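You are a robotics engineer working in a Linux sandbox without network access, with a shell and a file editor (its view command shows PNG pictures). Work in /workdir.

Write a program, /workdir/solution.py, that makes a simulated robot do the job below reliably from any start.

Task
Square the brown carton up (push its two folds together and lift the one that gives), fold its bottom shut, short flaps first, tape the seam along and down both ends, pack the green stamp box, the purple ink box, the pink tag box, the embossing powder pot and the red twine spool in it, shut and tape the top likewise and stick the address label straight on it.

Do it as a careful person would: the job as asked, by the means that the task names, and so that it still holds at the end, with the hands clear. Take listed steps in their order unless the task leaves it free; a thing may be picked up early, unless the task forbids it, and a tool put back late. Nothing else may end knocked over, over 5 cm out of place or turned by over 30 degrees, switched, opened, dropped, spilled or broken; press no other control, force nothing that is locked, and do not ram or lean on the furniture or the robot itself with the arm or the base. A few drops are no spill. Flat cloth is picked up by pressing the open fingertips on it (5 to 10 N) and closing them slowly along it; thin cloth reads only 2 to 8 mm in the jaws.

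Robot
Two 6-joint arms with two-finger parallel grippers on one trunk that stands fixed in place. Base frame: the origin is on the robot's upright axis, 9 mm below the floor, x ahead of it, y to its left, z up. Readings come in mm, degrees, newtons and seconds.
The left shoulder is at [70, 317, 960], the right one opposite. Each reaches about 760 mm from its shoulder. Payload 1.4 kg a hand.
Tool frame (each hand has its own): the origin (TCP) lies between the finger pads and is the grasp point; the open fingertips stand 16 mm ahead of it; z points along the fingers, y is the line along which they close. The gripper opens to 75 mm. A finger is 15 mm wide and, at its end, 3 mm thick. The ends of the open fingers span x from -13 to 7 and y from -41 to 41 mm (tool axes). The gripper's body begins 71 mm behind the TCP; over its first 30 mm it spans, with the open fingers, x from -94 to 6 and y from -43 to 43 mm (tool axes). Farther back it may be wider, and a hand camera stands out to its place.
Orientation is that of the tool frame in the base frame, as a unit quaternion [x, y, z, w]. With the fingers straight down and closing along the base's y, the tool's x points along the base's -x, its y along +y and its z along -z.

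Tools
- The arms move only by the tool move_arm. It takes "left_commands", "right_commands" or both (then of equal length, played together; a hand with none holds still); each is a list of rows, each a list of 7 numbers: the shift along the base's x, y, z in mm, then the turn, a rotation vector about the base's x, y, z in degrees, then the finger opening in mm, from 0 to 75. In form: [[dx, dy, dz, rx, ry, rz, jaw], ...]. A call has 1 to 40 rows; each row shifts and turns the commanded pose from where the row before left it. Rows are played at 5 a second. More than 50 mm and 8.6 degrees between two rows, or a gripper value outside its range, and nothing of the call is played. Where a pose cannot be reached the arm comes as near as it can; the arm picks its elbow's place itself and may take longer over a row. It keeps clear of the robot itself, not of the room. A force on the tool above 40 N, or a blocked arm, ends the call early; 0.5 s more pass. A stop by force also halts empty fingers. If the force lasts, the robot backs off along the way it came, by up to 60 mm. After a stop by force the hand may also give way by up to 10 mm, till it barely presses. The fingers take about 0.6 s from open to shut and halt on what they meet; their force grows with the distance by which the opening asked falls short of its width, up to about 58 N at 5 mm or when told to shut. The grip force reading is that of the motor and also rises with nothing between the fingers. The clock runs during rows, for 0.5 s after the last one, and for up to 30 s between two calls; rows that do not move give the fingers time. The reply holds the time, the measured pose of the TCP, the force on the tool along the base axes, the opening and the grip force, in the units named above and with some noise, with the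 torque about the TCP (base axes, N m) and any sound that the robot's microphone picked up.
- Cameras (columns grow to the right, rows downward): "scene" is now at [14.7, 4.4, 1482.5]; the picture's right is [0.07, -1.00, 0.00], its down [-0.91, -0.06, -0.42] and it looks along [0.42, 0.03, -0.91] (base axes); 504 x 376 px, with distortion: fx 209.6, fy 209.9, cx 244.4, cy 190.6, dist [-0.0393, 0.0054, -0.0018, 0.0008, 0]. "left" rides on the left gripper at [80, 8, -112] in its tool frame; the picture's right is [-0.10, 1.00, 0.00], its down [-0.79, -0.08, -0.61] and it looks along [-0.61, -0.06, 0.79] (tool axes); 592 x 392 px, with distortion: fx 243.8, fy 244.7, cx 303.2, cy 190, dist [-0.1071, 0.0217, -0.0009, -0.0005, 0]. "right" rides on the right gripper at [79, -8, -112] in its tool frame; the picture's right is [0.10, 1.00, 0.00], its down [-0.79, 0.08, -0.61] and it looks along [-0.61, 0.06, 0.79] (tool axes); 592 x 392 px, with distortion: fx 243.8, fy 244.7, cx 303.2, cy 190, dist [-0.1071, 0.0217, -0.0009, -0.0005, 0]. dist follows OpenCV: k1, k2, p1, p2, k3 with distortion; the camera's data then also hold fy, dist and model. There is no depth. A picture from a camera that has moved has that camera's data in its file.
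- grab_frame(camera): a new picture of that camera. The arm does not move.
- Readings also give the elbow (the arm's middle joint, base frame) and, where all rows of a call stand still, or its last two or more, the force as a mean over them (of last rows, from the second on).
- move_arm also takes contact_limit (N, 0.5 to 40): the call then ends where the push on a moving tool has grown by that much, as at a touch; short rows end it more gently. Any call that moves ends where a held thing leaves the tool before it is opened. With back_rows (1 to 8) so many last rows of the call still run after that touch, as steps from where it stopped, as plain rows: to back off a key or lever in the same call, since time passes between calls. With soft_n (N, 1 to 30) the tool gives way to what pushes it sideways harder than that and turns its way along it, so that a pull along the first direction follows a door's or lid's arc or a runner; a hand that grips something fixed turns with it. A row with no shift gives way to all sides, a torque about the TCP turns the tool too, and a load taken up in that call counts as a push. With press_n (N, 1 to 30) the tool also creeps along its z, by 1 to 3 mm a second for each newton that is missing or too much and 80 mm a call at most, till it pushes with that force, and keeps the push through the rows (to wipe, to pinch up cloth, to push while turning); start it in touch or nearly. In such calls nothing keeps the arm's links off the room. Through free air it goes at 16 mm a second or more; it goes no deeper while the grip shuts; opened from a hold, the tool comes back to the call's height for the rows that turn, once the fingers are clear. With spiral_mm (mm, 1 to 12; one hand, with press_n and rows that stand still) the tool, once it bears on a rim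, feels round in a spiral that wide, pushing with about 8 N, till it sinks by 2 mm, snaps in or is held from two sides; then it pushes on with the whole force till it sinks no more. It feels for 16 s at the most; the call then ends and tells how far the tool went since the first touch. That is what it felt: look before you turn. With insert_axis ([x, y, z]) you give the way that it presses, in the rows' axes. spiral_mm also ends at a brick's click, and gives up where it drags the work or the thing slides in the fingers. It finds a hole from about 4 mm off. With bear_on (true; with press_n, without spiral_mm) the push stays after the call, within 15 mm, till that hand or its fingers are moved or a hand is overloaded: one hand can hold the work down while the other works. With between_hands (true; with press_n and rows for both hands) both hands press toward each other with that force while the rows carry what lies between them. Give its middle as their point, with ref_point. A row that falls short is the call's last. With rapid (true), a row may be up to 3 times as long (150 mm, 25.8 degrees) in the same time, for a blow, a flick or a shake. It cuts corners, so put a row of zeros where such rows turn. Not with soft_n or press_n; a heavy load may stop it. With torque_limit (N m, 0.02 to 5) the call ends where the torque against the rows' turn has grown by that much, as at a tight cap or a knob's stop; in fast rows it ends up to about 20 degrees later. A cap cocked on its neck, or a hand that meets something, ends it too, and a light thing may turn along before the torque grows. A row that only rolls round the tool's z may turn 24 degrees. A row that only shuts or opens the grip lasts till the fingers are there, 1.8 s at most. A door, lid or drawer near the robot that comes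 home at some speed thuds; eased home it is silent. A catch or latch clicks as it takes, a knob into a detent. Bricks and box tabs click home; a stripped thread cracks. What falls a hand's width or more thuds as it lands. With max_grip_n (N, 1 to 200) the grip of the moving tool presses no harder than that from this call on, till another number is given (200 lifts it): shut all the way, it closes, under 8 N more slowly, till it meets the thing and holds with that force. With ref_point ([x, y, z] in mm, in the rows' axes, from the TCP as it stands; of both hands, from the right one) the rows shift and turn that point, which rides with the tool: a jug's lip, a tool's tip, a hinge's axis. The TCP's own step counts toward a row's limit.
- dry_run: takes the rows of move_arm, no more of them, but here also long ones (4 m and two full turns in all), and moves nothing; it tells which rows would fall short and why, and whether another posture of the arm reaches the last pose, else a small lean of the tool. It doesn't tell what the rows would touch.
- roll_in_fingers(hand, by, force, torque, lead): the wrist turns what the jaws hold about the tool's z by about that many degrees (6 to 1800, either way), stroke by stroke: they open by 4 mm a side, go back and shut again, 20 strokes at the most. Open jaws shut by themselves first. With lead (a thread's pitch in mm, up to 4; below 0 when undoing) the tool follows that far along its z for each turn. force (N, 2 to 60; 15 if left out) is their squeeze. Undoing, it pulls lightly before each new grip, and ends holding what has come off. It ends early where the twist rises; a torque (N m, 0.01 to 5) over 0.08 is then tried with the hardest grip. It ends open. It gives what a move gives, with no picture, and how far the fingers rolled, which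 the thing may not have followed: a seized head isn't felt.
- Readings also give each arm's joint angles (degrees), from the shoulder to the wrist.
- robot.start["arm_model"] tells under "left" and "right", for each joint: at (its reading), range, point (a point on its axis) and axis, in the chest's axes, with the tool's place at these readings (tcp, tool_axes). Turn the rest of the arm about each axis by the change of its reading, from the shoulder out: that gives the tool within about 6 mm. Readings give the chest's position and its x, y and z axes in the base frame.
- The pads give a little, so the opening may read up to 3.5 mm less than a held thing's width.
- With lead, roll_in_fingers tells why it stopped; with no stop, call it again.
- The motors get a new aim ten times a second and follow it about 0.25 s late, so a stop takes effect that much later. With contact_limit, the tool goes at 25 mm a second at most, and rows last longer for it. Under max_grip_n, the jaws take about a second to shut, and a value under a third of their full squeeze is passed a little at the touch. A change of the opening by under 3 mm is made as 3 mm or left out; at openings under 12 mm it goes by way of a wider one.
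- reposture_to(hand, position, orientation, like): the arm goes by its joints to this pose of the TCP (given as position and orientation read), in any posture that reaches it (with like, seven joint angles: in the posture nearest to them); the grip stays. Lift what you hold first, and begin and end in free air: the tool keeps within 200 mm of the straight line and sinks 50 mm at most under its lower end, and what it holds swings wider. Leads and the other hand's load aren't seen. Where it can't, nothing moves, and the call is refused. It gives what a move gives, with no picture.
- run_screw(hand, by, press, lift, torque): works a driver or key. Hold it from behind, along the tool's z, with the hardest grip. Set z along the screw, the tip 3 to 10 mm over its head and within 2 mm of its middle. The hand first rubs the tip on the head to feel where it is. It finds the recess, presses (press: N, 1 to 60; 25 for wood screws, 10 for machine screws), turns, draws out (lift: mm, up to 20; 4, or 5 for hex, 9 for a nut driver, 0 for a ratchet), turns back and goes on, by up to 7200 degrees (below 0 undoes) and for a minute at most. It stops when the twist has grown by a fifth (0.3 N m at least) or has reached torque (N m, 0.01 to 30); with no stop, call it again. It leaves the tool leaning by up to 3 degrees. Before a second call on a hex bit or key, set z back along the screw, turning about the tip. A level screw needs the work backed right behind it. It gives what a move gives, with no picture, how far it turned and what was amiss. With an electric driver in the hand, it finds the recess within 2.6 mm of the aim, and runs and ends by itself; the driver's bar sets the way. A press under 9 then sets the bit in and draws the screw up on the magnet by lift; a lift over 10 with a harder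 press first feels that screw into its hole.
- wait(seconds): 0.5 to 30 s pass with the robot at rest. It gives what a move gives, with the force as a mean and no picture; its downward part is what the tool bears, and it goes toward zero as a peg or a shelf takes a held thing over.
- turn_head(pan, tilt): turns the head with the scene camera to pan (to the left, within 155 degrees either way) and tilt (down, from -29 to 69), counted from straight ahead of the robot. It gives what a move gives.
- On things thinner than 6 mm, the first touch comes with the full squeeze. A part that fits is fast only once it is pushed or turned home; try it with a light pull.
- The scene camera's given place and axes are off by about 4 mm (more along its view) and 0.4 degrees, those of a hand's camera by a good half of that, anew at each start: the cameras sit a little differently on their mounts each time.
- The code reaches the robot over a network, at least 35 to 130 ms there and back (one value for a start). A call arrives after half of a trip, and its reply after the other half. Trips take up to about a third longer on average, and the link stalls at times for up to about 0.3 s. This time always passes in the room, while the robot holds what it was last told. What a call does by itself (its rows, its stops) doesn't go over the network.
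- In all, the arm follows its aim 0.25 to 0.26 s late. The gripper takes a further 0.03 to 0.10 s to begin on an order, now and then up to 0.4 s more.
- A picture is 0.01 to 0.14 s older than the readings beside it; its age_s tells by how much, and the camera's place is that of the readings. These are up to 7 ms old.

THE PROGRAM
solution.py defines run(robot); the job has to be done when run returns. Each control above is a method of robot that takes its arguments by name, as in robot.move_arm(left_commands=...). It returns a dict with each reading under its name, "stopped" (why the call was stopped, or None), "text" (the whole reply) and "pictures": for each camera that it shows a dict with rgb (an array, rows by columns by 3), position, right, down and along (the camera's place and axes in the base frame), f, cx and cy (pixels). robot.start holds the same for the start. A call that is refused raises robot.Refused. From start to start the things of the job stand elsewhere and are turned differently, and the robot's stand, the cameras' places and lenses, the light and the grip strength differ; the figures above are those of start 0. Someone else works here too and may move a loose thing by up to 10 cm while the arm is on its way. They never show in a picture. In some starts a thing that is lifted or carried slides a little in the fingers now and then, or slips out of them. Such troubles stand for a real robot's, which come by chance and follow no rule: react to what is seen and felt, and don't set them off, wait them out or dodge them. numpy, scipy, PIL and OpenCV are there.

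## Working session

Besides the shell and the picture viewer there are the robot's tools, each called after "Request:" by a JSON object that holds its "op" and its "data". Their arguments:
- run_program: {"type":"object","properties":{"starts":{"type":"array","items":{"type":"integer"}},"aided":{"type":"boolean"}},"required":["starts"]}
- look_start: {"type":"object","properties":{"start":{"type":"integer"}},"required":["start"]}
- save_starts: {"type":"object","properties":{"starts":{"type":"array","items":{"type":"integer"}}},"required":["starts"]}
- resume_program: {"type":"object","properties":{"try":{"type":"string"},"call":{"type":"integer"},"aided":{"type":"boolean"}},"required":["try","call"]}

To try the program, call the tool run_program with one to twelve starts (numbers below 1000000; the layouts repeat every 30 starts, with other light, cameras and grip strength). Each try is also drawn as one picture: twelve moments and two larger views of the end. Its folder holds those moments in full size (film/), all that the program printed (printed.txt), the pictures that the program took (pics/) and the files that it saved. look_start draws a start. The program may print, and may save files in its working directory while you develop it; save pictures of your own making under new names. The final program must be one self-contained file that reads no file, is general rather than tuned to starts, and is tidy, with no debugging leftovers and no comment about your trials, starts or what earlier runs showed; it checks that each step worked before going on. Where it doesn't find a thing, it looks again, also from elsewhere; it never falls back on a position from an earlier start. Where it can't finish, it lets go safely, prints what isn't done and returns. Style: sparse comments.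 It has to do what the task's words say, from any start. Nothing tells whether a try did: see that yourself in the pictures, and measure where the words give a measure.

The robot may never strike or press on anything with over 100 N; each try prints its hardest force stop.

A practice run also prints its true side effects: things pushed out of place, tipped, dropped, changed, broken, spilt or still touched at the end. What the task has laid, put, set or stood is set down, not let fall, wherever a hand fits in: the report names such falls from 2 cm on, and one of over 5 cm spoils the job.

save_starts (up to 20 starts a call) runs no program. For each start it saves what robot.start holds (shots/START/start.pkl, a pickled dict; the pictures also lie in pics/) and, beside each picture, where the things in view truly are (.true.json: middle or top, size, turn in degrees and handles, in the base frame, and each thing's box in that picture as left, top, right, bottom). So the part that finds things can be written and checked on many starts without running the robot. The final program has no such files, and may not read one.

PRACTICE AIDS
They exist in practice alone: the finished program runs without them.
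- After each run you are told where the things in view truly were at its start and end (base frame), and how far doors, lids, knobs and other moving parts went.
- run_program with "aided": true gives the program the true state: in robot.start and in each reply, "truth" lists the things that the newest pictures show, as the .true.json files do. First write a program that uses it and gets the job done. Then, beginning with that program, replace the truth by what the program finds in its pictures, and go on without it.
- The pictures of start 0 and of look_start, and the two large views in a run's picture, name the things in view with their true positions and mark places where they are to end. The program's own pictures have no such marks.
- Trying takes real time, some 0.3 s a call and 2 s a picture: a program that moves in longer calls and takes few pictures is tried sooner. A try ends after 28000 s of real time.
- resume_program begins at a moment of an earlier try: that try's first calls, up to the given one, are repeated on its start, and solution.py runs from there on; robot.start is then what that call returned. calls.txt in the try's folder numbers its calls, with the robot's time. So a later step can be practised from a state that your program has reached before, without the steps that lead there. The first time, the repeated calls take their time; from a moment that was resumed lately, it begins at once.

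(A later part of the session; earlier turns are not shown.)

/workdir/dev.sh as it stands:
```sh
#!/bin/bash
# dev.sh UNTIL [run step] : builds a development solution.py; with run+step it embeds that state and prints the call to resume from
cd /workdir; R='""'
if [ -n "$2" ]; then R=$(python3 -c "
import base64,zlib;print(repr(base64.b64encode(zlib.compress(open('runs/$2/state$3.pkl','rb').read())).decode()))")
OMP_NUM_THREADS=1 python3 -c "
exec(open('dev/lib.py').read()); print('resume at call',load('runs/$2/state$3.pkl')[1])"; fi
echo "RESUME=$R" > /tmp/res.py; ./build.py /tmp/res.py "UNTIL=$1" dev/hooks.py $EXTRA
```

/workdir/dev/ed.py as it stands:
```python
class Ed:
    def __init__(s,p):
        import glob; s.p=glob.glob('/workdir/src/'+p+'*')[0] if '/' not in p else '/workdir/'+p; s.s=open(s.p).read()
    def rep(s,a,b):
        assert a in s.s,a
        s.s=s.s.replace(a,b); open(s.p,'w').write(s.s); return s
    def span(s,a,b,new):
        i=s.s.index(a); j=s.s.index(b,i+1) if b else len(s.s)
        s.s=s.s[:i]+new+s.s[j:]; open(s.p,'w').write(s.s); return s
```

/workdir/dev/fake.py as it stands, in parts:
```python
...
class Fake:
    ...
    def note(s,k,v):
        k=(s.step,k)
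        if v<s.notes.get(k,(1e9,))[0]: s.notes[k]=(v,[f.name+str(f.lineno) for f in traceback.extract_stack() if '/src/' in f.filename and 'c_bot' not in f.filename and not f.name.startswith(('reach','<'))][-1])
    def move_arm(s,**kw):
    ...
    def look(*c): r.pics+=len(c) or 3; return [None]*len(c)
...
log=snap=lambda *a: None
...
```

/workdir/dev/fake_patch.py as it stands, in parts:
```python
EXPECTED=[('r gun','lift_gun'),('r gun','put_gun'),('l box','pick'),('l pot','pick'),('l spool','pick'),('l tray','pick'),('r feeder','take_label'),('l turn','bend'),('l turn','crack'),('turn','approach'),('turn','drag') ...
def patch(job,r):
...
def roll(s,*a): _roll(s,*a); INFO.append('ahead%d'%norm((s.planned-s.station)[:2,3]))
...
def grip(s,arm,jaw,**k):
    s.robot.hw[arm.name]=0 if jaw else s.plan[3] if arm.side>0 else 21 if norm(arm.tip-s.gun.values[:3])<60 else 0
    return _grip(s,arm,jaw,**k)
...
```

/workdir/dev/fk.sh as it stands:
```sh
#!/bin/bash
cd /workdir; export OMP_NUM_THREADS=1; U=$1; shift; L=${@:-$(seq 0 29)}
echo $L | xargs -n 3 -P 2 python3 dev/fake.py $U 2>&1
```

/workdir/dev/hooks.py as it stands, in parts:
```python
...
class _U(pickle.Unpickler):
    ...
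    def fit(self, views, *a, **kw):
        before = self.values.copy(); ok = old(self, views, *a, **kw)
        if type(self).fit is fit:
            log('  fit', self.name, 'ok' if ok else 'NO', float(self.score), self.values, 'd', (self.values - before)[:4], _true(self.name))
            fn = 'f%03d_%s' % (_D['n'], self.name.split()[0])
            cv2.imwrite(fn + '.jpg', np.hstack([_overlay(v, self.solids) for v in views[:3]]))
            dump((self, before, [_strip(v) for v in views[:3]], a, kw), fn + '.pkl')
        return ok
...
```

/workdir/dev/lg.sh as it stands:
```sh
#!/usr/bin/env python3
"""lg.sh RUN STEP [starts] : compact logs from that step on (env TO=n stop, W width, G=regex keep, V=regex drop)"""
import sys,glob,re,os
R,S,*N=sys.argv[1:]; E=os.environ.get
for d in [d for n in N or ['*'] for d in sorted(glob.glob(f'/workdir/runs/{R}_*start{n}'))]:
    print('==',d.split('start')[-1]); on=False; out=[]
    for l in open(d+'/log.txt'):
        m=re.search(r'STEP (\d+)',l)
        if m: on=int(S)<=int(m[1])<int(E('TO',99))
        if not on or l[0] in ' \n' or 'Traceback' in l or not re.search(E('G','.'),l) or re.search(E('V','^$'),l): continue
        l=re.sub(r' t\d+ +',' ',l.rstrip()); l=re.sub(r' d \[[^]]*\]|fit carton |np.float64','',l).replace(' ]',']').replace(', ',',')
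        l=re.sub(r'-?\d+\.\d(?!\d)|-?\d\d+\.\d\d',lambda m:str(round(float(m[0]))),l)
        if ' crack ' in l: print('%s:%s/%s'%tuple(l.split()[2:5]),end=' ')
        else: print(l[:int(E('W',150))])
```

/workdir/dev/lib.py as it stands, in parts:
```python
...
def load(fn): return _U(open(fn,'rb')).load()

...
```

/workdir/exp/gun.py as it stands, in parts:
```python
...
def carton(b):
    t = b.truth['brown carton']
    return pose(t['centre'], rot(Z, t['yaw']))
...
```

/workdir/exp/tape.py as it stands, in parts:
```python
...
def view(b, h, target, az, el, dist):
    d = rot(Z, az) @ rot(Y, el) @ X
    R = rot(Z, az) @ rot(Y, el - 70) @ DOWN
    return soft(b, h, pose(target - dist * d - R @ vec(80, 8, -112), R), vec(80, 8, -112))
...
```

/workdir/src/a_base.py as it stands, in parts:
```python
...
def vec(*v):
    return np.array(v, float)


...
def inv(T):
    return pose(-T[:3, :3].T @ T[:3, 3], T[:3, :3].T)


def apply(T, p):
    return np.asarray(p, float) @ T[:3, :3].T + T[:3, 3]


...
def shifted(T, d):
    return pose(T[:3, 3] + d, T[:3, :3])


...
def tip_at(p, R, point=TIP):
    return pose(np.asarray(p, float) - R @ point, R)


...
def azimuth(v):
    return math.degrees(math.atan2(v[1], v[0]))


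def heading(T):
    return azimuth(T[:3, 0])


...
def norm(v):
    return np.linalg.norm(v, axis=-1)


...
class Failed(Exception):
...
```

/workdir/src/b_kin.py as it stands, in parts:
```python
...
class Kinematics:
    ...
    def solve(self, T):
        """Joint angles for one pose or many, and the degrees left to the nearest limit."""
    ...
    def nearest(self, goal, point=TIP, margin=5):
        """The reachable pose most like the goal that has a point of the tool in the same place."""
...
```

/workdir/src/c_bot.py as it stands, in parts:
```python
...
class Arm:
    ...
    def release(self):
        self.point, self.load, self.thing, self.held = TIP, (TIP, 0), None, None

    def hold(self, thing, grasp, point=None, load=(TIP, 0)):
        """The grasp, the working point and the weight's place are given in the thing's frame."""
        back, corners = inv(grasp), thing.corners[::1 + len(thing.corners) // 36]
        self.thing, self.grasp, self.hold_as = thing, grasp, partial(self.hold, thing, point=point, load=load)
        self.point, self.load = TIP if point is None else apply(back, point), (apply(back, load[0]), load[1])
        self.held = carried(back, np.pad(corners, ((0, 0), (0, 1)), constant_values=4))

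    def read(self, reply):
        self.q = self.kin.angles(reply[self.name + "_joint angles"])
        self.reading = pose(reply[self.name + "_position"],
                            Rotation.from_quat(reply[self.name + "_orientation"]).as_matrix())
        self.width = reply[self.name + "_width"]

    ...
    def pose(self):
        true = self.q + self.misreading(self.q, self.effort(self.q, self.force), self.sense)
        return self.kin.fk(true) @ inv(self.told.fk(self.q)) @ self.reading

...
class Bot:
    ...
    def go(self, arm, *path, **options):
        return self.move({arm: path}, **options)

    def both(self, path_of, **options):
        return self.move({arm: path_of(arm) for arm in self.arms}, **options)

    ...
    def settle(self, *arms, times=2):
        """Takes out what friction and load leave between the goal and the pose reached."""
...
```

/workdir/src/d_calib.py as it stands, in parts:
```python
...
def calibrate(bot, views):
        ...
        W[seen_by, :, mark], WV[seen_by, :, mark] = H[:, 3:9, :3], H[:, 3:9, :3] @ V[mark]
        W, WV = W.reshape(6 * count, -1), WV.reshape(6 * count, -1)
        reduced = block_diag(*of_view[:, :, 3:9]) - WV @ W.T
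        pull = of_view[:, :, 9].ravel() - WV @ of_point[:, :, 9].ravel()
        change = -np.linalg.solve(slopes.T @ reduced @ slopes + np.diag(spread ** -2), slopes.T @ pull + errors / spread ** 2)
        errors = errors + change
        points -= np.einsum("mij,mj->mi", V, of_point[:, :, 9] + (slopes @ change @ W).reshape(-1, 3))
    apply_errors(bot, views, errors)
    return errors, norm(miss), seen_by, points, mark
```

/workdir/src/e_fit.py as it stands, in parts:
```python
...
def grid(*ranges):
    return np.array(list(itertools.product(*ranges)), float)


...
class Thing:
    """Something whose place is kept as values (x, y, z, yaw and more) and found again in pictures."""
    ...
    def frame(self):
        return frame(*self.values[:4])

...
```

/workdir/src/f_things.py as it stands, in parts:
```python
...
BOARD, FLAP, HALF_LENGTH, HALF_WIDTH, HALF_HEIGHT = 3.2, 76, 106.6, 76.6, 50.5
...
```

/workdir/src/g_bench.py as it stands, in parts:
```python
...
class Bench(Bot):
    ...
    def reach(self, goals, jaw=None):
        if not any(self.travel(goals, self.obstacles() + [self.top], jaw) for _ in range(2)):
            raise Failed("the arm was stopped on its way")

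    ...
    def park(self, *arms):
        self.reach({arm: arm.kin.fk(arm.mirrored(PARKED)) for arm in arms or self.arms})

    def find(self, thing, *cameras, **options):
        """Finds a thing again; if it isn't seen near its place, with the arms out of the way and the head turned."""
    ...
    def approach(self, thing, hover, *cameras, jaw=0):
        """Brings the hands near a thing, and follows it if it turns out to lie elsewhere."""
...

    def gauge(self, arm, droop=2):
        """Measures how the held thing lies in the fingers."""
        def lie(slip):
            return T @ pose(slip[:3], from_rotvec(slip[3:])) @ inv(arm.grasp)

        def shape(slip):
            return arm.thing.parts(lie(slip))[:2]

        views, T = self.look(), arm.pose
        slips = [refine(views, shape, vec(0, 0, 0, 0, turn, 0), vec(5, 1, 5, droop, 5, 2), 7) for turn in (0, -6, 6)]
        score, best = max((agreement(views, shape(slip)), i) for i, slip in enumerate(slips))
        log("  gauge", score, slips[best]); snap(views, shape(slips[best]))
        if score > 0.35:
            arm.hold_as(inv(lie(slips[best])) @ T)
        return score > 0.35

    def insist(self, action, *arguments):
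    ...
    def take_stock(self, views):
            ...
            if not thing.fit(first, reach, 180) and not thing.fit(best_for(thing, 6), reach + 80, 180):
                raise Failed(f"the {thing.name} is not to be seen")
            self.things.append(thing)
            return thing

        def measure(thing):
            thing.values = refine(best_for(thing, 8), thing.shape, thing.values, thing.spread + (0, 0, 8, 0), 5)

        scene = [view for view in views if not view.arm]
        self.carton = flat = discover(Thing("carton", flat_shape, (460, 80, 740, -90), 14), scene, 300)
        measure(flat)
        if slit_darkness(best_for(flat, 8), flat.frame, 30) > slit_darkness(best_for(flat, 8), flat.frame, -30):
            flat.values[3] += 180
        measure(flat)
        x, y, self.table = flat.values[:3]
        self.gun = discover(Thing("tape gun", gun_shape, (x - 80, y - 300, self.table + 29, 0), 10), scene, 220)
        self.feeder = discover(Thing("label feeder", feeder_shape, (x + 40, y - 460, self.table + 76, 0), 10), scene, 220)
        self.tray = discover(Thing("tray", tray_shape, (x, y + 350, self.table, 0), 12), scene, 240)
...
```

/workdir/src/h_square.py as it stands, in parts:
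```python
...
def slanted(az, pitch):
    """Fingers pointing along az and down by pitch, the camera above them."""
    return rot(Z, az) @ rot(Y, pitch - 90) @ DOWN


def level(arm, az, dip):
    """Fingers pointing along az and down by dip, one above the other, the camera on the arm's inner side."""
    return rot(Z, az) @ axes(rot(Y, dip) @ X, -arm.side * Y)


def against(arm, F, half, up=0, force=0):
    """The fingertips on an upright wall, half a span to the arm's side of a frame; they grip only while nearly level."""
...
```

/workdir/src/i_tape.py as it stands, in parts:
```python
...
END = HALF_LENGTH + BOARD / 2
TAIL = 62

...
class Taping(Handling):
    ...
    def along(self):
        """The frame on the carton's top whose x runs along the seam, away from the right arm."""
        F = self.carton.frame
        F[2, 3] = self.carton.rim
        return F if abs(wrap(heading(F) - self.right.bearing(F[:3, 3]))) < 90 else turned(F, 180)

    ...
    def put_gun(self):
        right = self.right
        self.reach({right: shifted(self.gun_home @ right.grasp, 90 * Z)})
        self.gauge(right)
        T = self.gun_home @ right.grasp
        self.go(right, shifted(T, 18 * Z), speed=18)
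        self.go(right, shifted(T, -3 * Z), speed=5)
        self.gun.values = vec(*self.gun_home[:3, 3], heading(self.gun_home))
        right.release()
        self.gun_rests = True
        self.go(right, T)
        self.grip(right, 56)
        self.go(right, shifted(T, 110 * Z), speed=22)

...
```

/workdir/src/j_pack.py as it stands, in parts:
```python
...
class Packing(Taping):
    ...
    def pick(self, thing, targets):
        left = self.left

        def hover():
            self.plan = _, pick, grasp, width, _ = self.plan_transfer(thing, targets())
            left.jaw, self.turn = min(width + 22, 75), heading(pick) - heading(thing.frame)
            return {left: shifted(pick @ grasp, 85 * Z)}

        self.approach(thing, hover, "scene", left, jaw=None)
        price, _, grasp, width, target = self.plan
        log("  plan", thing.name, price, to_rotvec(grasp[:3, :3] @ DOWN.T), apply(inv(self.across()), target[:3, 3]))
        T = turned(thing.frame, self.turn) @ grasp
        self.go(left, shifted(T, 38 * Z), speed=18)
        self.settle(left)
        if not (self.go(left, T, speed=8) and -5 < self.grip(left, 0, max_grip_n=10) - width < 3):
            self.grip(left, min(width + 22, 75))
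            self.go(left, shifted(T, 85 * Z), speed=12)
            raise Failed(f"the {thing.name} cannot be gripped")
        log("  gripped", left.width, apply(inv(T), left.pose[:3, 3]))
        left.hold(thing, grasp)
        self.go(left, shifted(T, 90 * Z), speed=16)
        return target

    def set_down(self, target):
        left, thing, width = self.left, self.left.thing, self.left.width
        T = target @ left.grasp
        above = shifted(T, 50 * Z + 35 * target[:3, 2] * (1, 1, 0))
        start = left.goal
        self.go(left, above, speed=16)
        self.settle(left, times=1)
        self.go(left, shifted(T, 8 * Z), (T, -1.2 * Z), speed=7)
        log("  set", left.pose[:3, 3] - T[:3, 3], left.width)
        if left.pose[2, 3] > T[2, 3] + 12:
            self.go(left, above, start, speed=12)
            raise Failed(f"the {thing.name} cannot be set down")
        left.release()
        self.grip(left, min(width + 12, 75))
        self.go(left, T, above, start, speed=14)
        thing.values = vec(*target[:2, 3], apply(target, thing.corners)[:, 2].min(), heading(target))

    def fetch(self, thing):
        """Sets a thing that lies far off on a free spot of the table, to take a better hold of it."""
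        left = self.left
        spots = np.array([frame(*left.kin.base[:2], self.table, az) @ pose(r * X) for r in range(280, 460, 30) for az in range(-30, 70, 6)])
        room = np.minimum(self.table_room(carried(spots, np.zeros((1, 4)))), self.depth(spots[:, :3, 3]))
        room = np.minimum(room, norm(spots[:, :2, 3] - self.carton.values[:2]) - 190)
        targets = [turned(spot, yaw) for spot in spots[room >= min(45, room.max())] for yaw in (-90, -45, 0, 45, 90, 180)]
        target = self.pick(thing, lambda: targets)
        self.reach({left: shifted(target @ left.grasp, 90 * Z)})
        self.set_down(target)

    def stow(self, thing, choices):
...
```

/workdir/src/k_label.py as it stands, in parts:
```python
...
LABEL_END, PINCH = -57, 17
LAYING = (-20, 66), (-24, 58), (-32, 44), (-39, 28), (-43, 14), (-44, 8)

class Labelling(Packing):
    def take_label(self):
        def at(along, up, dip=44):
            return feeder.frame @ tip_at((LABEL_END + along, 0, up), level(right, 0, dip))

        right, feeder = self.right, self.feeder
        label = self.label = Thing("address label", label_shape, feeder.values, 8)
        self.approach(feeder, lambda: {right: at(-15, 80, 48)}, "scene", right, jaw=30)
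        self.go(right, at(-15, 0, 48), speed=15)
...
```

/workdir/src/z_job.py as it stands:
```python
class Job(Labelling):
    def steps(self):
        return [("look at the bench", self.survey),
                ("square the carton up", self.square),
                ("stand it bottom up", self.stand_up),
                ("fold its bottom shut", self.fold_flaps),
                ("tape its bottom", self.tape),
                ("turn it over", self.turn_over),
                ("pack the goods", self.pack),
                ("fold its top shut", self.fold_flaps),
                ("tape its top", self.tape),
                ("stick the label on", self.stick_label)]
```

```bash
cd /workdir && export OMP_NUM_THREADS=1; python3 - <<'EOF'
exec(open('/workdir/dev/ed.py').read())
Ed('d_').rep('''    return errors, norm(miss), seen_by, points, mark
''','''    log("  sightings", np.sum(norm(miss) < 1.5), len(miss))
    if np.sum(norm(miss) < 1.5) < max(300, len(miss) / 2):
        raise Failed("the cameras do not agree with each other")
''')
Ed('g_').rep("def gauge(self, arm, droop=2):","def gauge(self, arm, *cameras, droop=2):").rep("views, T = self.look(), arm.pose","views, T = self.look(*cameras), arm.pose").rep("        scene = [view for view in views if not view.arm]\n","        scene, self.things = [view for view in views if not view.arm], []\n")
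Ed('i_').rep("TAIL = 62","TAIL = 58").rep("self.gauge(right)",'self.gauge(right, "scene", right)')
Ed('j_').rep('''            self.go(left, above, start, speed=12)
''','''            self.go(left, above, start, speed=12)
            self.gauge(left, "scene", left)
''').rep('''        left.hold(thing, grasp)
''','''        left.hold(thing, grasp)
        self.origin = T @ inv(grasp)
''').rep('''        target = self.pick(thing, lambda: targets)
        self.reach({left: shifted(target @ left.grasp, 90 * Z)})
        self.set_down(target)
''','''        self.put(self.pick(thing, lambda: targets))
''').rep('''    def fetch(self''','''    def put(self, target):
        self.reach({self.left: shifted(target @ self.left.grasp, 90 * Z)})
        self.set_down(target)

    def fetch(self''')
Ed('k_').span("class Labelling",None,'''def laying(arm, along, up):
    return tip_at((along, 0, up), level(arm, 0, 30))


class Labelling(Packing):
    def label_spot(self):
        return self.along() @ pose((0, -35, 2))

    def dab(self, x, y, up, force=0):
        return self.label_spot() @ tip_at((x, y, up), slanted(-90, 60)), -force * Z

    def take_label(self):
        """Pinches the end that stands out over the feeder, peels the label off and holds it over the carton."""
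        def at(along, up, dip=44):
            return feeder.frame @ tip_at((LABEL_END + along, 0, up), level(right, 0, dip))

        (left, right), feeder, pinch = self.arms, self.feeder, (LABEL_END + PINCH) * X
        self.approach(feeder, lambda: {right: at(-15, 80, 48)}, "scene", right, jaw=30)
        self.go(right, at(-15, 0, 48), speed=15)
        self.settle(right)
        self.go(right, at(PINCH, 0), speed=6)
        log("  pinch", self.grip(right, 0, max_grip_n=200))
        right.hold(Thing("address label", label_shape, feeder.values, 8), tip_at(pinch, level(right, 0, -11)), pinch)
        self.go(right, at(PINCH + 3, 20), at(PINCH + 14, 45), at(PINCH + 32, 80), at(PINCH + 32, 125), speed=7)
        self.approach(self.carton, lambda: {right: self.label_spot() @ laying(right, -20, 105), left: self.dab(30, 70, 150)[0]}, "scene", left)
        if not self.gauge(right, "scene", left, droop=8) and feeder.fit(self.look("scene"), 20, 10):
            right.release()
            raise Failed("the label does not come off the feeder")

    def stick_label(self):
        """Lays the label down from its far end on; the left hand pins it, and presses it on all over."""
        self.insist(self.take_label)
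        (left, right), label, dab, F = self.arms, self.right.thing, self.dab, self.label_spot()
        lies = laying(right, *LAYING[0]) @ inv(right.grasp)
        F = F @ inv(frame(0, lies[1, 3], 0, azimuth(lies[:3, 1]) - 90))
        self.go(right, F @ laying(right, -20, 85), speed=10)
        self.settle(right)
        self.go(right, *[F @ laying(right, *stage) for stage in LAYING], speed=4)
        self.go(left, dab(25, 0, 30), speed=25)
        self.go(left, dab(25, 0, 2), dab(25, 0, 0, 5), speed=8)
        right.release()
        self.grip(right, 12)
        self.go(right, F @ laying(right, -85, 10), speed=5)
        self.go(right, F @ laying(right, -130, 60), speed=20)
        dabs = [dab(x, y, *stage) for x, y in grid((42, 0, -42), (-23, 23)) for stage in ((12,), (1,), (0, 5), (0, 5), (1,), (12,))]
        self.go(left, dab(25, 0, 1), dab(25, 0, 12), *dabs, speed=14)
        self.go(left, dab(30, 150, 90))
        self.park()
        self.find(self.carton, "scene")
        label.values = vec(*self.label_spot()[:3, 3], heading(self.along()))
        self.find(label, "scene", right)
        lies = inv(self.along()) @ label.frame
        log("  label", lies[:3, 3], heading(lies))
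        if abs(heading(lies)) > 8 or (abs(apply(lies, label.corners)) > (END, HALF_WIDTH + 5, 10)).any():
            raise Failed("the label does not lie straight on the carton")


''')
Ed('z_').span("class Job",None,'''class Job(Labelling):
    def steps(self):
        return [("look at the bench", partial(self.insist, self.survey)),
                ("square the carton up", self.square),
                ("stand it bottom up", self.stand_up),
                ("fold its bottom shut", self.fold_flaps),
                ("tape its bottom", self.tape),
                ("turn it over", self.turn_over),
                ("pack the goods", self.pack),
                ("fold its top shut", self.fold_flaps),
                ("tape its top", self.tape),
                ("stick the label on", self.stick_label)]

    def let_go(self):
        """Puts back what the hands hold and takes them away."""
        def put_label():
            T = self.feeder.frame @ laying(right, *LAYING[-1])
            self.reach({right: shifted(T, 100 * Z)})
            self.go(right, T, speed=6)
            right.release()
            self.go(right, T, shifted(T, -50 * self.feeder.frame[:3, 0]), jaw=15, speed=6)

        left, right = self.arms
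        actions = [lambda: self.both(lambda arm: [arm.pose, shifted(arm.pose, 50 * Z)], speed=10)]
        actions += [partial(self.put, self.origin)] if left.thing else []
        actions += [self.put_gun if right.thing is self.gun else put_label] if right.thing else []
        for action in actions + [self.park]:
            try:
                action()
            except Failed as trouble:
                print(f"While letting go: {trouble}.")


def run(robot):
    job = Job(robot)
    steps = job.steps()
    for i, (_, step) in enumerate(steps):
        try:
            step()
        except Failed as trouble:
            job.let_go()
            print(f"Stopped because {trouble}. Not done: {'; '.join(words for words, _ in steps[i:])}.")
            return
    print("The carton is packed, taped and labelled.")
''')
EOF
FROM=6 dev/fk.sh 9 7 19 | cut -c1-700; ./dev.sh 9
```

```text
7 t897 c370 p222 [440. 160.  15.] drag-44,-19,-39 drag-68,-28,-34 drag-14,-6,-38 flat395,223,7 s130 ahead30 place0:0,0,-4 ahead45 ahead30 place545:-12,-48,-16 pur0:9,40 pin0:4,-40 emb0:9,64 red0:9,-64 gre1:0,0 place0:0,0,0 | 8 arms -6 tape_top110
19 t857 c357 p208 [450.  80.   7.] drag45,15,8 flat390,115,-7 s101 ahead0 place0:0,0,0 ahead0 ahead0 place81:-12,-12,-4 pur0:9,40 pin0:4,-40 emb0:9,64 red0:9,-64 gre1:0,0 place0:0,0,0 | 8 arms -6 tape_top110 | 8 l back -15 clamp231 | 8 r back -40 approach76
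```

```bash
cd /workdir && export OMP_NUM_THREADS=1; sed -i "s/not f.name.startswith(('reach','<'))/not f.name.startswith(('reach','<','approach'))/" dev/fake.py; sed -i "s/('turn','approach')/('turn','take_label'),('turn','tape_top'),('turn','splay'),('turn','fold_flaps'),('arms','tape_top')/" dev/fake_patch.py; (FROM=1 timeout 3000 dev/fk.sh 9 $(seq 0 26) > /tmp/fk.txt 2>&1 &) ; sleep 1; echo started
```

```text
started
```

Request:
{"op": "run_program", "data": {"starts": [31,32,37,48,49,52], "aided": true}}

```text
start 31: the program ran to its end; ended at 189 s after 128 calls; force stops 0; side effects: none; picture: runs/056_start31/film.png
truly, at the start (base frame, mm): brown carton middle [505.0, 205.0, 739.0], turned -71.0 degrees; green stamp box middle [542.0, 563.0, 759.0], turned -65.0 degrees; brown carton inside top [463.0, 190.0, 816.0], turned -71.0 degrees; purple ink box middle [462.0, 526.0, 757.0], turned -65.0 degrees; pink tag box middle [381.0, 487.0, 755.0], turned -65.0 degrees; embossing powder pot middle [539.0, 471.0, 763.0], turned -65.0 degrees; red twine spool middle [453.0, 430.0, 764.0], turned -65.0 degrees; address label middle [549.0, -327.0, 813.0], turned -72.0 degrees; brown carton back bottom flap middle [469.0, 34.0, 749.0], turned to 0.0 degrees (shut 90.0, open 0.0); brown carton front bottom flap middle [421.0, 176.0, 739.0], turned to 0.0 degrees (shut 90.0, open 0.0); brown carton left bottom flap middle [415.0, 206.0, 746.0], turned to 0.0 degrees (shut 90.0, open 0.0); brown carton right bottom flap middle [482.0, 7.0, 742.0], turned to -0.0 degrees (shut 90.0, open 0.0); brown carton back wall middle [553.0, 63.0, 749.0], turned to 178.0 degrees (shut 90.0, open 0.0); order goods board middle [474.0,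 491.0, 743.0], turned -65.0 degrees; brown carton left wall middle [496.0, 233.0, 746.0], turned to 2.0 degrees (shut 90.0, open 0.0); red tape gun middle [547.0, -137.0, 767.0], turned 8.0 degrees
truly, at the end (base frame, mm): brown carton middle [463.0, 62.0, 739.0], turned -82.0 degrees; green stamp box middle [542.0, 563.0, 759.0], turned -65.0 degrees; purple ink box middle [462.0, 526.0, 757.0], turned -65.0 degrees; pink tag box middle [381.0, 487.0, 755.0], turned -65.0 degrees; embossing powder pot middle [539.0, 471.0, 763.0], turned -65.0 degrees; red twine spool middle [453.0, 430.0, 764.0], turned -65.0 degrees; address label middle [549.0, -327.0, 813.0], turned -72.0 degrees; brown carton back bottom flap middle [377.0, 33.0, 892.0], turned to 0.2 degrees (shut 90.0, open 0.0); brown carton back wall middle [465.0, 45.0, 892.0], turned to 96.7 degrees (shut 90.0, open 0.0)
truly, parts that move: brown carton back bottom flap turns from 90 (shut) to 0 (open) degrees: 0 at the start, 0 to 0.2 on the way, 0.2 at the end; brown carton front bottom flap turns from 90 (shut) to 0 (open) degrees: 0 at the start, 0 to 1.2 on the way, 1.2 at the end; brown carton left bottom flap turns from 90 (shut) to 0 (open) degrees: 0 at the start, 0 to 0 on the way, 0 at the end; brown carton right bottom flap turns from 90 (shut) to 0 (open) degrees: -0 at the start, -0 to -0 on the way, -0 at the end; brown carton back wall turns from 90 (shut) to 0 (open) degrees: 178 at the start, 45 to 178 on the way, 96.7 at the end; brown carton left wall turns from 90 (shut) to 0 (open) degrees: 2 at the start, 2 to 135 on the way, 83.3 at the end; brown carton left top flap turns from 90 (shut) to 0 (open) degrees: 0 at the start, 0 to 1.2 on the way, 1.2 at the end; brown carton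 right wall turns from 90 (shut) to 0 (open) degrees: 2 at the start, 2 to 135 on the way, 83.3 at the end
FAILED 2 128 Failed('the carton is not to be seen')

start 32: the program ran to its end; ended at 172 s after 116 calls; force stops 0; side effects: none; picture: runs/056_start32/film.png
truly, at the start (base frame, mm): brown carton middle [451.0, 20.0, 732.0], turned -95.0 degrees; green stamp box middle [586.0, 347.0, 751.0], turned -74.0 degrees; brown carton inside top [406.0, 24.0, 809.0], turned -95.0 degrees; purple ink box middle [502.0, 322.0, 749.0], turned -74.0 degrees; pink tag box middle [416.0, 297.0, 747.0], turned -74.0 degrees; embossing powder pot middle [569.0, 257.0, 755.0], turned -74.0 degrees; red twine spool middle [478.0, 230.0, 756.0], turned -74.0 degrees; address label middle [430.0, -503.0, 806.0], turned -88.0 degrees; brown carton back bottom flap middle [348.0, -121.0, 741.0], turned to 0.0 degrees (shut 90.0, open 0.0); brown carton front bottom flap middle [362.0, 28.0, 732.0], turned to 0.0 degrees (shut 90.0, open 0.0); brown carton left bottom flap middle [369.0, 58.0, 739.0], turned to 0.0 degrees (shut 90.0, open 0.0); brown carton back wall middle [437.0, -130.0, 741.0], turned to 178.0 degrees (shut 90.0, open 0.0); brown carton left wall middle [454.0, 50.0, 739.0], turned to 2.0 degrees (shut 90.0, open 0.0); brown carton back top flap middle [525.0, -138.0, 741.0], turned to 0.0 degrees (shut 90.0, open 0.0); red tape gun middle [430.0, -290.0, 759.0], turned -18.0 degrees; brown carton front top flap middle [539.0, 11.0, 732.0], turned to 0.0 degrees (shut 90.0, open 0.0)
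truly, at the end (base frame, mm): brown carton middle [479.0, 41.0, 732.0], turned -80.0 degrees; green stamp box middle [586.0, 347.0, 751.0], turned -74.0 degrees; purple ink box middle [502.0, 322.0, 749.0], turned -74.0 degrees; pink tag box middle [416.0, 297.0, 747.0], turned -74.0 degrees; embossing powder pot middle [569.0, 257.0, 755.0], turned -74.0 degrees; red twine spool middle [478.0, 230.0, 756.0], turned -74.0 degrees; address label middle [430.0, -503.0, 806.0], turned -88.0 degrees; brown carton back bottom flap middle [395.0, 6.0, 884.0], turned to 0.2 degrees (shut 90.0, open 0.0); brown carton back wall middle [482.0, 21.0, 885.0], turned to 97.8 degrees (shut 90.0, open 0.0)
truly, parts that move: brown carton back bottom flap turns from 90 (shut) to 0 (open) degrees: 0 at the start, 0 to 0.2 on the way, 0.2 at the end; brown carton front bottom flap turns from 90 (shut) to 0 (open) degrees: 0 at the start, 0 to 0.1 on the way, 0.1 at the end; brown carton left bottom flap turns from 90 (shut) to 0 (open) degrees: 0 at the start, 0 to 0.2 on the way, 0.2 at the end; brown carton back wall turns from 90 (shut) to 0 (open) degrees: 178 at the start, 45 to 178 on the way, 97.8 at the end; brown carton left wall turns from 90 (shut) to 0 (open) degrees: 2 at the start, 2 to 135 on the way, 82.2 at the end; brown carton back top flap turns from 90 (shut) to 0 (open) degrees: 0 at the start, 0 to 0.1 on the way, 0.1 at the end; brown carton front top flap turns from 90 (shut) to 0 (open) degrees: 0 at the start, 0 to 0 on the way, 0 at the end; brown carton left top flap turns from 90 (shut) to 0 (open) degrees: 0 at the start, 0 to 2.7 on the way, 1.2 at the end
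FAILED 2 116 Failed('the carton is not to be seen')

start 37: the program ran to its end; ended at 229 s after 147 calls; force stops 0; side effects: none; picture: runs/056_start37/film.png
truly, at the start (base frame, mm): brown carton middle [467.0, 240.0, 751.0], turned 30.0 degrees; green stamp box middle [468.0, 586.0, 770.0], turned -88.0 degrees; brown carton inside top [489.0, 201.0, 828.0], turned 30.0 degrees; purple ink box middle [380.0, 582.0, 768.0], turned -88.0 degrees; pink tag box middle [290.0, 578.0, 766.0], turned -88.0 degrees; embossing powder pot middle [430.0, 502.0, 774.0], turned -88.0 degrees; red twine spool middle [335.0, 498.0, 775.0], turned -88.0 degrees; address label middle [579.0, -161.0, 825.0], turned -79.0 degrees; brown carton left top flap middle [398.0, 298.0, 758.0], turned to 0.0 degrees (shut 90.0, open 0.0); brown carton front top flap middle [422.0, 317.0, 751.0], turned to 0.0 degrees (shut 90.0, open 0.0); order goods board middle [378.0, 546.0, 754.0], turned -88.0 degrees; brown carton left bottom flap middle [483.0, 151.0, 758.0], turned to 0.0 degrees (shut 90.0, open 0.0); brown carton left wall middle [440.0, 225.0, 758.0], turned to 2.0 degrees (shut 90.0, open 0.0); brown carton back top flap middle [552.0, 392.0, 760.0], turned to 0.0 degrees (shut 90.0, open 0.0); brown carton front bottom flap middle [511.0, 163.0, 751.0], turned to 0.0 degrees (shut 90.0, open 0.0); red tape gun middle [560.0, -16.0, 778.0], turned 17.0 degrees
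truly, at the end (base frame, mm): brown carton middle [493.0, 217.0, 751.0], turned -76.0 degrees; green stamp box middle [468.0, 586.0, 770.0], turned -88.0 degrees; purple ink box middle [380.0, 582.0, 768.0], turned -88.0 degrees; pink tag box middle [290.0, 578.0, 766.0], turned -88.0 degrees; embossing powder pot middle [430.0, 502.0, 774.0], turned -88.0 degrees; red twine spool middle [335.0, 498.0, 775.0], turned -88.0 degrees; address label middle [579.0, -161.0, 825.0], turned -79.0 degrees; brown carton back bottom flap middle [418.0, 151.0, 897.0], turned to 0.4 degrees (shut 90.0, open 0.0); brown carton back wall middle [504.0, 173.0, 898.0], turned to 107.7 degrees (shut 90.0, open 0.0)
truly, parts that move: brown carton left top flap turns from 90 (shut) to 0 (open) degrees: 0 at the start, 0 to 2.1 on the way, 1.2 at the end; brown carton front top flap turns from 90 (shut) to 0 (open) degrees: 0 at the start, 0 to 0.2 on the way, 0.2 at the end; brown carton left bottom flap turns from 90 (shut) to 0 (open) degrees: 0 at the start, 0 to 0.4 on the way, 0.3 at the end; brown carton left wall turns from 90 (shut) to 0 (open) degrees: 2 at the start, 2 to 135 on the way, 72.3 at the end; brown carton back top flap turns from 90 (shut) to 0 (open) degrees: 0 at the start, 0 to 0.5 on the way, 0.5 at the end; brown carton front bottom flap turns from 90 (shut) to 0 (open) degrees: 0 at the start, 0 to 0.2 on the way, 0.2 at the end; brown carton back wall turns from 90 (shut) to 0 (open) degrees: 178 at the start, 45 to 178 on the way, 107.7 at the end; brown carton back bottom flap turns from 90 (shut) to 0 (open) degrees: 0 at the start, 0 to 0.5 on the way, 0.4 at the end
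FAILED 2 147 Failed('the carton is not to be seen')

start 48: the program ran to its end; ended at 462 s after 252 calls; force stops 0; side effects: none; picture: runs/056_start48/film.png
truly, at the start (base frame, mm): brown carton middle [370.0, -49.0, 747.0], turned -95.0 degrees; green stamp box middle [428.0, 138.0, 766.0], turned 142.0 degrees; brown carton inside top [326.0, -45.0, 824.0], turned -95.0 degrees; purple ink box middle [482.0, 207.0, 764.0], turned 142.0 degrees; pink tag box middle [537.0, 279.0, 762.0], turned 142.0 degrees; embossing powder pot middle [389.0, 221.0, 770.0], turned 142.0 degrees; red twine spool middle [447.0, 296.0, 771.0], turned 142.0 degrees; address label middle [316.0, -568.0, 820.0], turned -100.0 degrees; red tape gun middle [314.0, -400.0, 774.0], turned -11.0 degrees; brown carton back bottom flap middle [270.0, -191.0, 756.0], turned to 0.0 degrees (shut 90.0, open 0.0); brown carton back wall middle [358.0, -198.0, 756.0], turned to 178.0 degrees (shut 90.0, open 0.0); brown carton back top flap middle [447.0, -205.0, 756.0], turned to 0.0 degrees (shut 90.0, open 0.0); label feeder middle [341.0, -573.0, 783.0], turned -100.0 degrees; brown carton front bottom flap middle [282.0, -42.0, 747.0], turned to 0.0 degrees (shut 90.0, open 0.0); brown carton left bottom flap middle [288.0, -12.0, 754.0], turned to 0.0 degrees (shut 90.0, open 0.0); brown carton left wall middle [372.0, -19.0, 754.0], turned to 2.0 degrees (shut 90.0, open 0.0)
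truly, at the end (base frame, mm): brown carton middle [522.0, -31.0, 872.0], turned 126.0 degrees; green stamp box middle [428.0, 138.0, 766.0], turned 142.0 degrees; brown carton inside top [460.0, -75.0, 916.0], turned 126.0 degrees; purple ink box middle [482.0, 207.0, 764.0], turned 142.0 degrees; pink tag box middle [537.0, 279.0, 762.0], turned 142.0 degrees; embossing powder pot middle [389.0, 221.0, 770.0], turned 142.0 degrees; brown carton back wall middle [397.0, -120.0, 872.0], turned to 90.2 degrees (shut 90.0, open 0.0); brown carton front bottom flap middle [491.0, -53.0, 922.0], turned to 90.2 degrees (shut 90.0, open 0.0); brown carton back bottom flap middle [428.0, -98.0, 922.0], turned to 90.2 degrees (shut 90.0, open 0.0); brown carton right bottom flap middle [420.0, -19.0, 919.0], turned to 89.9 degrees (shut 90.0, open 0.0); brown carton left bottom flap middle [500.0, -131.0, 919.0], turned to 89.9 degrees (shut 90.0, open 0.0); brown carton front top flap middle [522.0, -31.0, 783.0], turned to 0.4 degrees (shut 90.0, open 0.0); brown carton back top flap middle [397.0, -120.0, 783.0], turned to 0.2 degrees (shut 90.0, open 0.0); brown carton right wall middle [398.0, 12.0, 872.0], turned to 89.8 degrees (shut 90.0, open 0.0); brown carton left wall middle [522.0, -162.0, 872.0], turned to 89.8 degrees (shut 90.0, open 0.0); brown carton right top flap middle [398.0, 12.0, 787.0], turned to -0.0 degrees (shut 90.0, open 0.0)
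truly, parts that move: brown carton back bottom flap turns from 90 (shut) to 0 (open) degrees: 0 at the start, -1.4 to 90.5 on the way, 90.2 at the end; brown carton back wall turns from 90 (shut) to 0 (open) degrees: 178 at the start, 45 to 178 on the way, 90.2 at the end; brown carton back top flap turns from 90 (shut) to 0 (open) degrees: 0 at the start, -1.3 to 1.3 on the way, 0.2 at the end; brown carton front bottom flap turns from 90 (shut) to 0 (open) degrees: 0 at the start, -1.4 to 90.3 on the way, 90.2 at the end; brown carton left bottom flap turns from 90 (shut) to 0 (open) degrees: 0 at the start, 0 to 97.5 on the way, 89.9 at the end; brown carton left wall turns from 90 (shut) to 0 (open) degrees: 2 at the start, 2 to 135 on the way, 89.8 at the end; brown carton front top flap turns from 90 (shut) to 0 (open) degrees: 0 at the start, 0 to 5.7 on the way, 0.4 at the end; brown carton left top flap turns from 90 (shut) to 0 (open) degrees: 0 at the start, 0 to 0.6 on the way, 0.5 at the end
FAILED 4 252 Failed('the carton does not turn into place')

start 49: the program ran to its end; ended at 262 s after 195 calls; force stops 0; side effects: none; picture: runs/056_start49/film.png
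truly, at the start (base frame, mm): brown carton middle [368.0, 172.0, 752.0], turned -106.0 degrees; green stamp box middle [423.0, 560.0, 771.0], turned -3.0 degrees; brown carton inside top [325.0, 184.0, 828.0], turned -106.0 degrees; purple ink box middle [418.0, 472.0, 769.0], turned -3.0 degrees; pink tag box middle [414.0, 382.0, 767.0], turned -3.0 degrees; embossing powder pot middle [502.0, 514.0, 775.0], turned -3.0 degrees; red twine spool middle [498.0, 419.0, 776.0], turned -3.0 degrees; address label middle [396.0, -319.0, 825.0], turned -107.0 degrees; brown carton back bottom flap middle [242.0, 52.0, 761.0], turned to 0.0 degrees (shut 90.0, open 0.0); brown carton back wall middle [328.0, 28.0, 761.0], turned to 178.0 degrees (shut 90.0, open 0.0); brown carton right bottom flap middle [238.0, 22.0, 754.0], turned to -0.0 degrees (shut 90.0, open 0.0); brown carton back top flap middle [413.0, 4.0, 761.0], turned to 0.0 degrees (shut 90.0, open 0.0); brown carton front bottom flap middle [283.0, 196.0, 752.0], turned to 0.0 degrees (shut 90.0, open 0.0); brown carton left bottom flap middle [295.0, 224.0, 758.0], turned to 0.0 degrees (shut 90.0, open 0.0); brown carton left wall middle [376.0, 201.0, 758.0], turned to 2.0 degrees (shut 90.0, open 0.0); brown carton front top flap middle [454.0, 148.0, 752.0], turned to 0.0 degrees (shut 90.0, open 0.0)
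truly, at the end (base frame, mm): brown carton middle [384.0, 138.0, 752.0], turned -86.0 degrees; green stamp box middle [423.0, 560.0, 771.0], turned -3.0 degrees; brown carton inside top [339.0, 134.0, 829.0], turned -86.0 degrees; purple ink box middle [418.0, 472.0, 769.0], turned -3.0 degrees; pink tag box middle [414.0, 382.0, 767.0], turned -3.0 degrees; embossing powder pot middle [502.0, 514.0, 775.0], turned -3.0 degrees; red twine spool middle [498.0, 419.0, 776.0], turned -3.0 degrees; address label middle [396.0, -319.0, 825.0], turned -107.0 degrees; brown carton right wall middle [397.0, -42.0, 754.0], turned to 2.0 degrees (shut 90.0, open 0.0); brown carton right bottom flap middle [312.0, -48.0, 754.0], turned to 0.2 degrees (shut 90.0, open 0.0); brown carton back wall middle [395.0, -12.0, 761.0], turned to 178.0 degrees (shut 90.0, open 0.0); brown carton back bottom flap middle [306.0, -18.0, 761.0], turned to 0.2 degrees (shut 90.0, open 0.0); red tape gun middle [446.0, -158.0, 779.0], turned -18.0 degrees; brown carton left wall middle [381.0, 168.0, 759.0], turned to 2.0 degrees (shut 90.0, open 0.0); brown carton left top flap middle [466.0, 174.0, 759.0], turned to 0.1 degrees (shut 90.0, open 0.0); brown carton back top flap middle [483.0, -5.0, 761.0], turned to 0.2 degrees (shut 90.0, open 0.0)
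truly, parts that move: brown carton back bottom flap turns from 90 (shut) to 0 (open) degrees: 0 at the start, 0 to 0.2 on the way, 0.2 at the end; brown carton back wall turns from 90 (shut) to 0 (open) degrees: 178 at the start, 166.6 to 178 on the way, 178 at the end; brown carton right bottom flap turns from 90 (shut) to 0 (open) degrees: -0 at the start, -0 to 0.2 on the way, 0.2 at the end; brown carton back top flap turns from 90 (shut) to 0 (open) degrees: 0 at the start, 0 to 0.2 on the way, 0.2 at the end; brown carton front bottom flap turns from 90 (shut) to 0 (open) degrees: 0 at the start, 0 to 0 on the way, 0 at the end; brown carton left bottom flap turns from 90 (shut) to 0 (open) degrees: 0 at the start, -0.1 to 0 on the way, -0.1 at the end; brown carton left wall turns from 90 (shut) to 0 (open) degrees: 2 at the start, 2 to 13.4 on the way, 2 at the end; brown carton front top flap turns from 90 (shut) to 0 (open) degrees: 0 at the start, 0 to 0 on the way, 0 at the end
FAILED 1 195 Failed('the carton does not open')

start 52: the program ran to its end; ended at 316 s after 249 calls; force stops 0; side effects: none; picture: runs/056_start52/film.png
truly, at the start (base frame, mm): brown carton middle [427.0, 162.0, 743.0], turned -1.0 degrees; green stamp box middle [511.0, 445.0, 763.0], turned -84.0 degrees; brown carton inside top [426.0, 117.0, 820.0], turned -1.0 degrees; purple ink box middle [423.0, 436.0, 761.0], turned -84.0 degrees; pink tag box middle [334.0, 427.0, 759.0], turned -84.0 degrees; embossing powder pot middle [477.0, 360.0, 767.0], turned -84.0 degrees; red twine spool middle [383.0, 350.0, 768.0], turned -84.0 degrees; address label middle [491.0, -367.0, 817.0], turned -91.0 degrees; brown carton left bottom flap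 middle [396.0, 78.0, 750.0], turned to 0.0 degrees (shut 90.0, open 0.0); brown carton front bottom flap middle [426.0, 73.0, 743.0], turned to 0.0 degrees (shut 90.0, open 0.0); brown carton left wall middle [397.0, 162.0, 750.0], turned to 2.0 degrees (shut 90.0, open 0.0); brown carton left top flap middle [398.0, 247.0, 750.0], turned to 0.0 degrees (shut 90.0, open 0.0); brown carton front top flap middle [428.0, 251.0, 743.0], turned to 0.0 degrees (shut 90.0, open 0.0); order goods board middle [423.0, 400.0, 747.0], turned -84.0 degrees; brown carton back bottom flap middle [576.0, 71.0, 752.0], turned to 0.0 degrees (shut 90.0, open 0.0); red tape gun middle [515.0, -185.0, 771.0], turned 6.0 degrees
truly, at the end (base frame, mm): brown carton middle [436.0, 142.0, 743.0], turned -103.0 degrees; green stamp box middle [511.0, 445.0, 763.0], turned -84.0 degrees; brown carton inside top [393.0, 152.0, 820.0], turned -103.0 degrees; purple ink box middle [423.0, 436.0, 761.0], turned -84.0 degrees; pink tag box middle [334.0, 427.0, 759.0], turned -84.0 degrees; embossing powder pot middle [477.0, 360.0, 767.0], turned -84.0 degrees; red twine spool middle [383.0, 350.0, 768.0], turned -84.0 degrees; address label middle [491.0, -367.0, 817.0], turned -91.0 degrees; brown carton left wall middle [443.0, 171.0, 750.0], turned to 2.0 degrees (shut 90.0, open 0.0); brown carton right wall middle [395.0, -33.0, 746.0], turned to 2.0 degrees (shut 90.0, open 0.0); brown carton left top flap middle [526.0, 152.0, 750.0], turned to 0.1 degrees (shut 90.0, open 0.0); brown carton left bottom flap middle [360.0, 191.0, 750.0], turned to 0.0 degrees (shut 90.0, open 0.0); brown carton back wall middle [402.0, -4.0, 752.0], turned to 178.0 degrees (shut 90.0, open 0.0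); brown carton right top flap middle [478.0, -53.0, 746.0], turned to 0.0 degrees (shut 90.0, open 0.0); brown carton right bottom flap middle [312.0, -14.0, 746.0], turned to -0.1 degrees (shut 90.0, open 0.0); order goods board middle [423.0, 400.0, 747.0], turned -84.0 degrees
truly, parts that move: brown carton left bottom flap turns from 90 (shut) to 0 (open) degrees: 0 at the start, 0 to 0 on the way, 0 at the end; brown carton front bottom flap turns from 90 (shut) to 0 (open) degrees: 0 at the start, 0 to 0.2 on the way, 0.2 at the end; brown carton left wall turns from 90 (shut) to 0 (open) degrees: 2 at the start, 2 to 13.6 on the way, 2 at the end; brown carton left top flap turns from 90 (shut) to 0 (open) degrees: 0 at the start, 0 to 0.4 on the way, 0.1 at the end; brown carton front top flap turns from 90 (shut) to 0 (open) degrees: 0 at the start, 0 to 0.3 on the way, 0.3 at the end; brown carton back bottom flap turns from 90 (shut) to 0 (open) degrees: 0 at the start, 0 to 0.5 on the way, 0.5 at the end; brown carton back wall turns from 90 (shut) to 0 (open) degrees: 178 at the start, 166.4 to 178 on the way, 178 at the end; brown carton back top flap turns from 90 (shut) to 0 (open) degrees: 0 at the start, 0 to 0 on the way, 0 at the end
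FAILED 1 249 Failed('the carton does not open')
```

```bash
cd /workdir; G=sightings dev/lg.sh 056 0 | tr '\n' ' '; W=150 dev/lg.sh 056 2 31 32 37; grep -A12 FAILED runs/056_start31/log.txt | head -12 | cut -c1-150
```

```text
== 31 59 sightings 3859 4640 == 32 59 sightings 3297 4071 == 37 59 sightings 2501 3100 == 48 59 sightings 3084 3817 == 49 59 sightings 3463 4299 == 52 59 sightings 3152 3820 == 31
102 STEP 2 stand it bottom up
104 ok 0.78 [426 105 740 -87 5 -1 0 3 2] LW=84
107 clamp [-1 109 0] [-2 -110 1]
111 NO 0.25 [450 50 739 94 0 -1 0 3 2] LW=83
118 NO 0.34 [450 50 739 94 0 -1 0 3 2]
123 NO 0.32 [450 50 739 94 0 -1 0 3 2]
128 NO 0.37 [450 50 739 94 0 -1 0 3 2]
<run_path>.Failed: the carton is not to be seen
== 32
90 STEP 2 stand it bottom up
92 ok 0.61 [508 41 728 -93 3 1 -0 0 -1] LW=85
95 clamp [1 109 0] [-2 -109 1]
99 NO 0.27 [455 15 728 91 0 1 -0 0 -1] [435,33,809] -80 LW=82
106 NO 0.32 [455 15 728 91 0 1 -0 0 -1] [435,33,809] -80
111 NO 0.32 [455 15 728 91 0 1 -0 0 -1]
116 NO 0.33 [455 15 728 91 0 1 -0 0 -1]
<run_path>.Failed: the carton is not to be seen
== 37
121 STEP 2 stand it bottom up
123 ok 0.64 [412 207 752 -84 5 -4 0 3 3] LW=86
126 clamp [-4 104 2] [-6 -98 1]
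130 NO 0.22 [454 164 751 104 0 -4 0 3 3] LW=72
137 NO 0.28 [454 164 751 104 0 -4 0 3 3]
142 NO 0.27 [454 164 751 104 0 -4 0 3 3]
147 NO 0.27 [454 164 751 104 0 -4 0 3 3]
<run_path>.Failed: the carton is not to be seen
128 t189 FAILED Traceback (most recent call last):
  File "solution.py", line 2018, in run
    log('STEP', i, words); step()
                           ~~~~^^
  File "solution.py", line 1408, in stand_up
    self.find(self.carton)
    ~~~~~~~~~^^^^^^^^^^^^^
  File "solution.py", line 1061, in find
    raise Failed(f"the {thing.name} is not to be seen")
<run_path>.Failed: the carton is not to be seen
```

```bash
cd /workdir && export OMP_NUM_THREADS=1; cat > /tmp/a.py <<'EOF'
exec(open('/workdir/dev/lib.py').read())
log=lambda *a:None
for r in ('056_start31','056_start32','056_start37','056_start48','052_start9','052_start20'):
    job=load(f'runs/{r}/state2.pkl')[0]
    def clamp(half,path_of,force=5):
        P=path_of()
        for arm in job.arms:
            Ts=[against(arm,F,half+BOARD)[0] for F in P[::3]]
            print(r,arm.name,P[0][:3,3],vec(*[-np.degrees(np.arcsin(arm.kin.nearest(T)[2,2])) for T in Ts]),vec(*[arm.kin.solve(T)[1] for T in Ts]).round(),arm.jaw,arm.trim)
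    job.clamp=clamp; job.roll((-36, 88), 125, 78)
EOF
python3 /tmp/a.py; ls runs/056_start32/film; sed -n '90,97p' runs/056_start32/calls.txt
```

```text
056_start31 left [392.3 104.3 827.2] [13. 13. 13. 13. 13. 13. 13.] [14. 15. 15. 17. 19. 20. 22.] 0 [-0.1  0.2  0.  -0.2 -0.1 -0. ]
056_start31 right [392.3 104.3 827.2] [13. 13. 13. 13. 13. 13. 13.] [28. 29. 27. 25. 25. 26. 26.] 13 [ 0.2  0.4 -0.4  0.   0.   0. ]
056_start32 left [472.8  42.5 816.5] [13. 13. 13. 13. 13. 13. 13.] [21. 20. 20. 20. 21. 22. 24.] 0 [-0.1  0.3  0.  -0.1  0.   0. ]
056_start32 right [472.8  42.5 816.5] [13. 13. 13. 13. 13. 13. 13.] [29. 27. 25. 23. 23. 25. 25.] 13 [0.2 0.  0.  0.  0.  0.4]
056_start37 left [375.9 201.2 839.5] [13. 13. 13. 13. 13. 13. 13.] [12. 12. 11. 11. 12. 14. 16.] 0 [-0.1  0.1 -0.   0.1  0.  -0.1]
056_start37 right [375.9 201.2 839.5] [13. 13. 13. 13. 13. 13. 13.] [35. 34. 31. 29. 28. 29. 29.] 13 [ 0.2  0.   0.6 -0.6  0.   0. ]
056_start48 left [426.8 -44.4 831.3] [13. 13. 13. 13. 13. 13. 13.] [24. 24. 24. 25. 26. 26. 27.] 0 [-0.1  0.   0.1 -0.3  0.   0. ]
056_start48 right [426.8 -44.4 831.3] [13. 13. 13. 13. 13. 13. 13.] [24. 21. 19. 17. 18. 20. 22.] 13 [ 0.   0.   0.  -0.2  0.   0. ]
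052_start9 left [462.2  34.6 828.4] [13. 13. 13. 13. 13. 13. 13.] [21. 21. 21. 21. 22. 23. 24.] 0 [ 0.  0.  0.  0. -0.  0.]
052_start9 right [462.2  34.6 828.4] [13. 13. 13. 13. 13. 13. 13.] [28. 26. 23. 21. 21. 23. 24.] 13 [ 0.2  0.   0.5 -0.6  0.   0.4]
052_start20 left [367.4 113.7 831.7] [13. 13. 13. 13. 13. 13. 13.] [12. 12. 14. 15. 17. 19. 21.] 0 [ 0.   0.3 -0.   0.  -0.1  0. ]
052_start20 right [367.4 113.7 831.7] [13. 13. 13. 13. 13. 13. 13.] [19. 26. 28. 25. 25. 26. 27.] 12 [ 0.2  0.1 -0.3  0.2 -0.3  0. ]
00_0s.png
01_10s.png
02_33s.png
03_46s.png
04_85s.png
05_95s.png
06_101s.png
07_127s.png
08_134s.png
09_151s.png
10_165s.png
11_172s.png
90 134.2 s grab_frame
91 139.6 s move_arm
92 139.7 s grab_frame
93 141.3 s move_arm
94 143.0 s move_arm
95 151.1 s move_arm
96 153.5 s move_arm
97 153.5 s grab_frame
```

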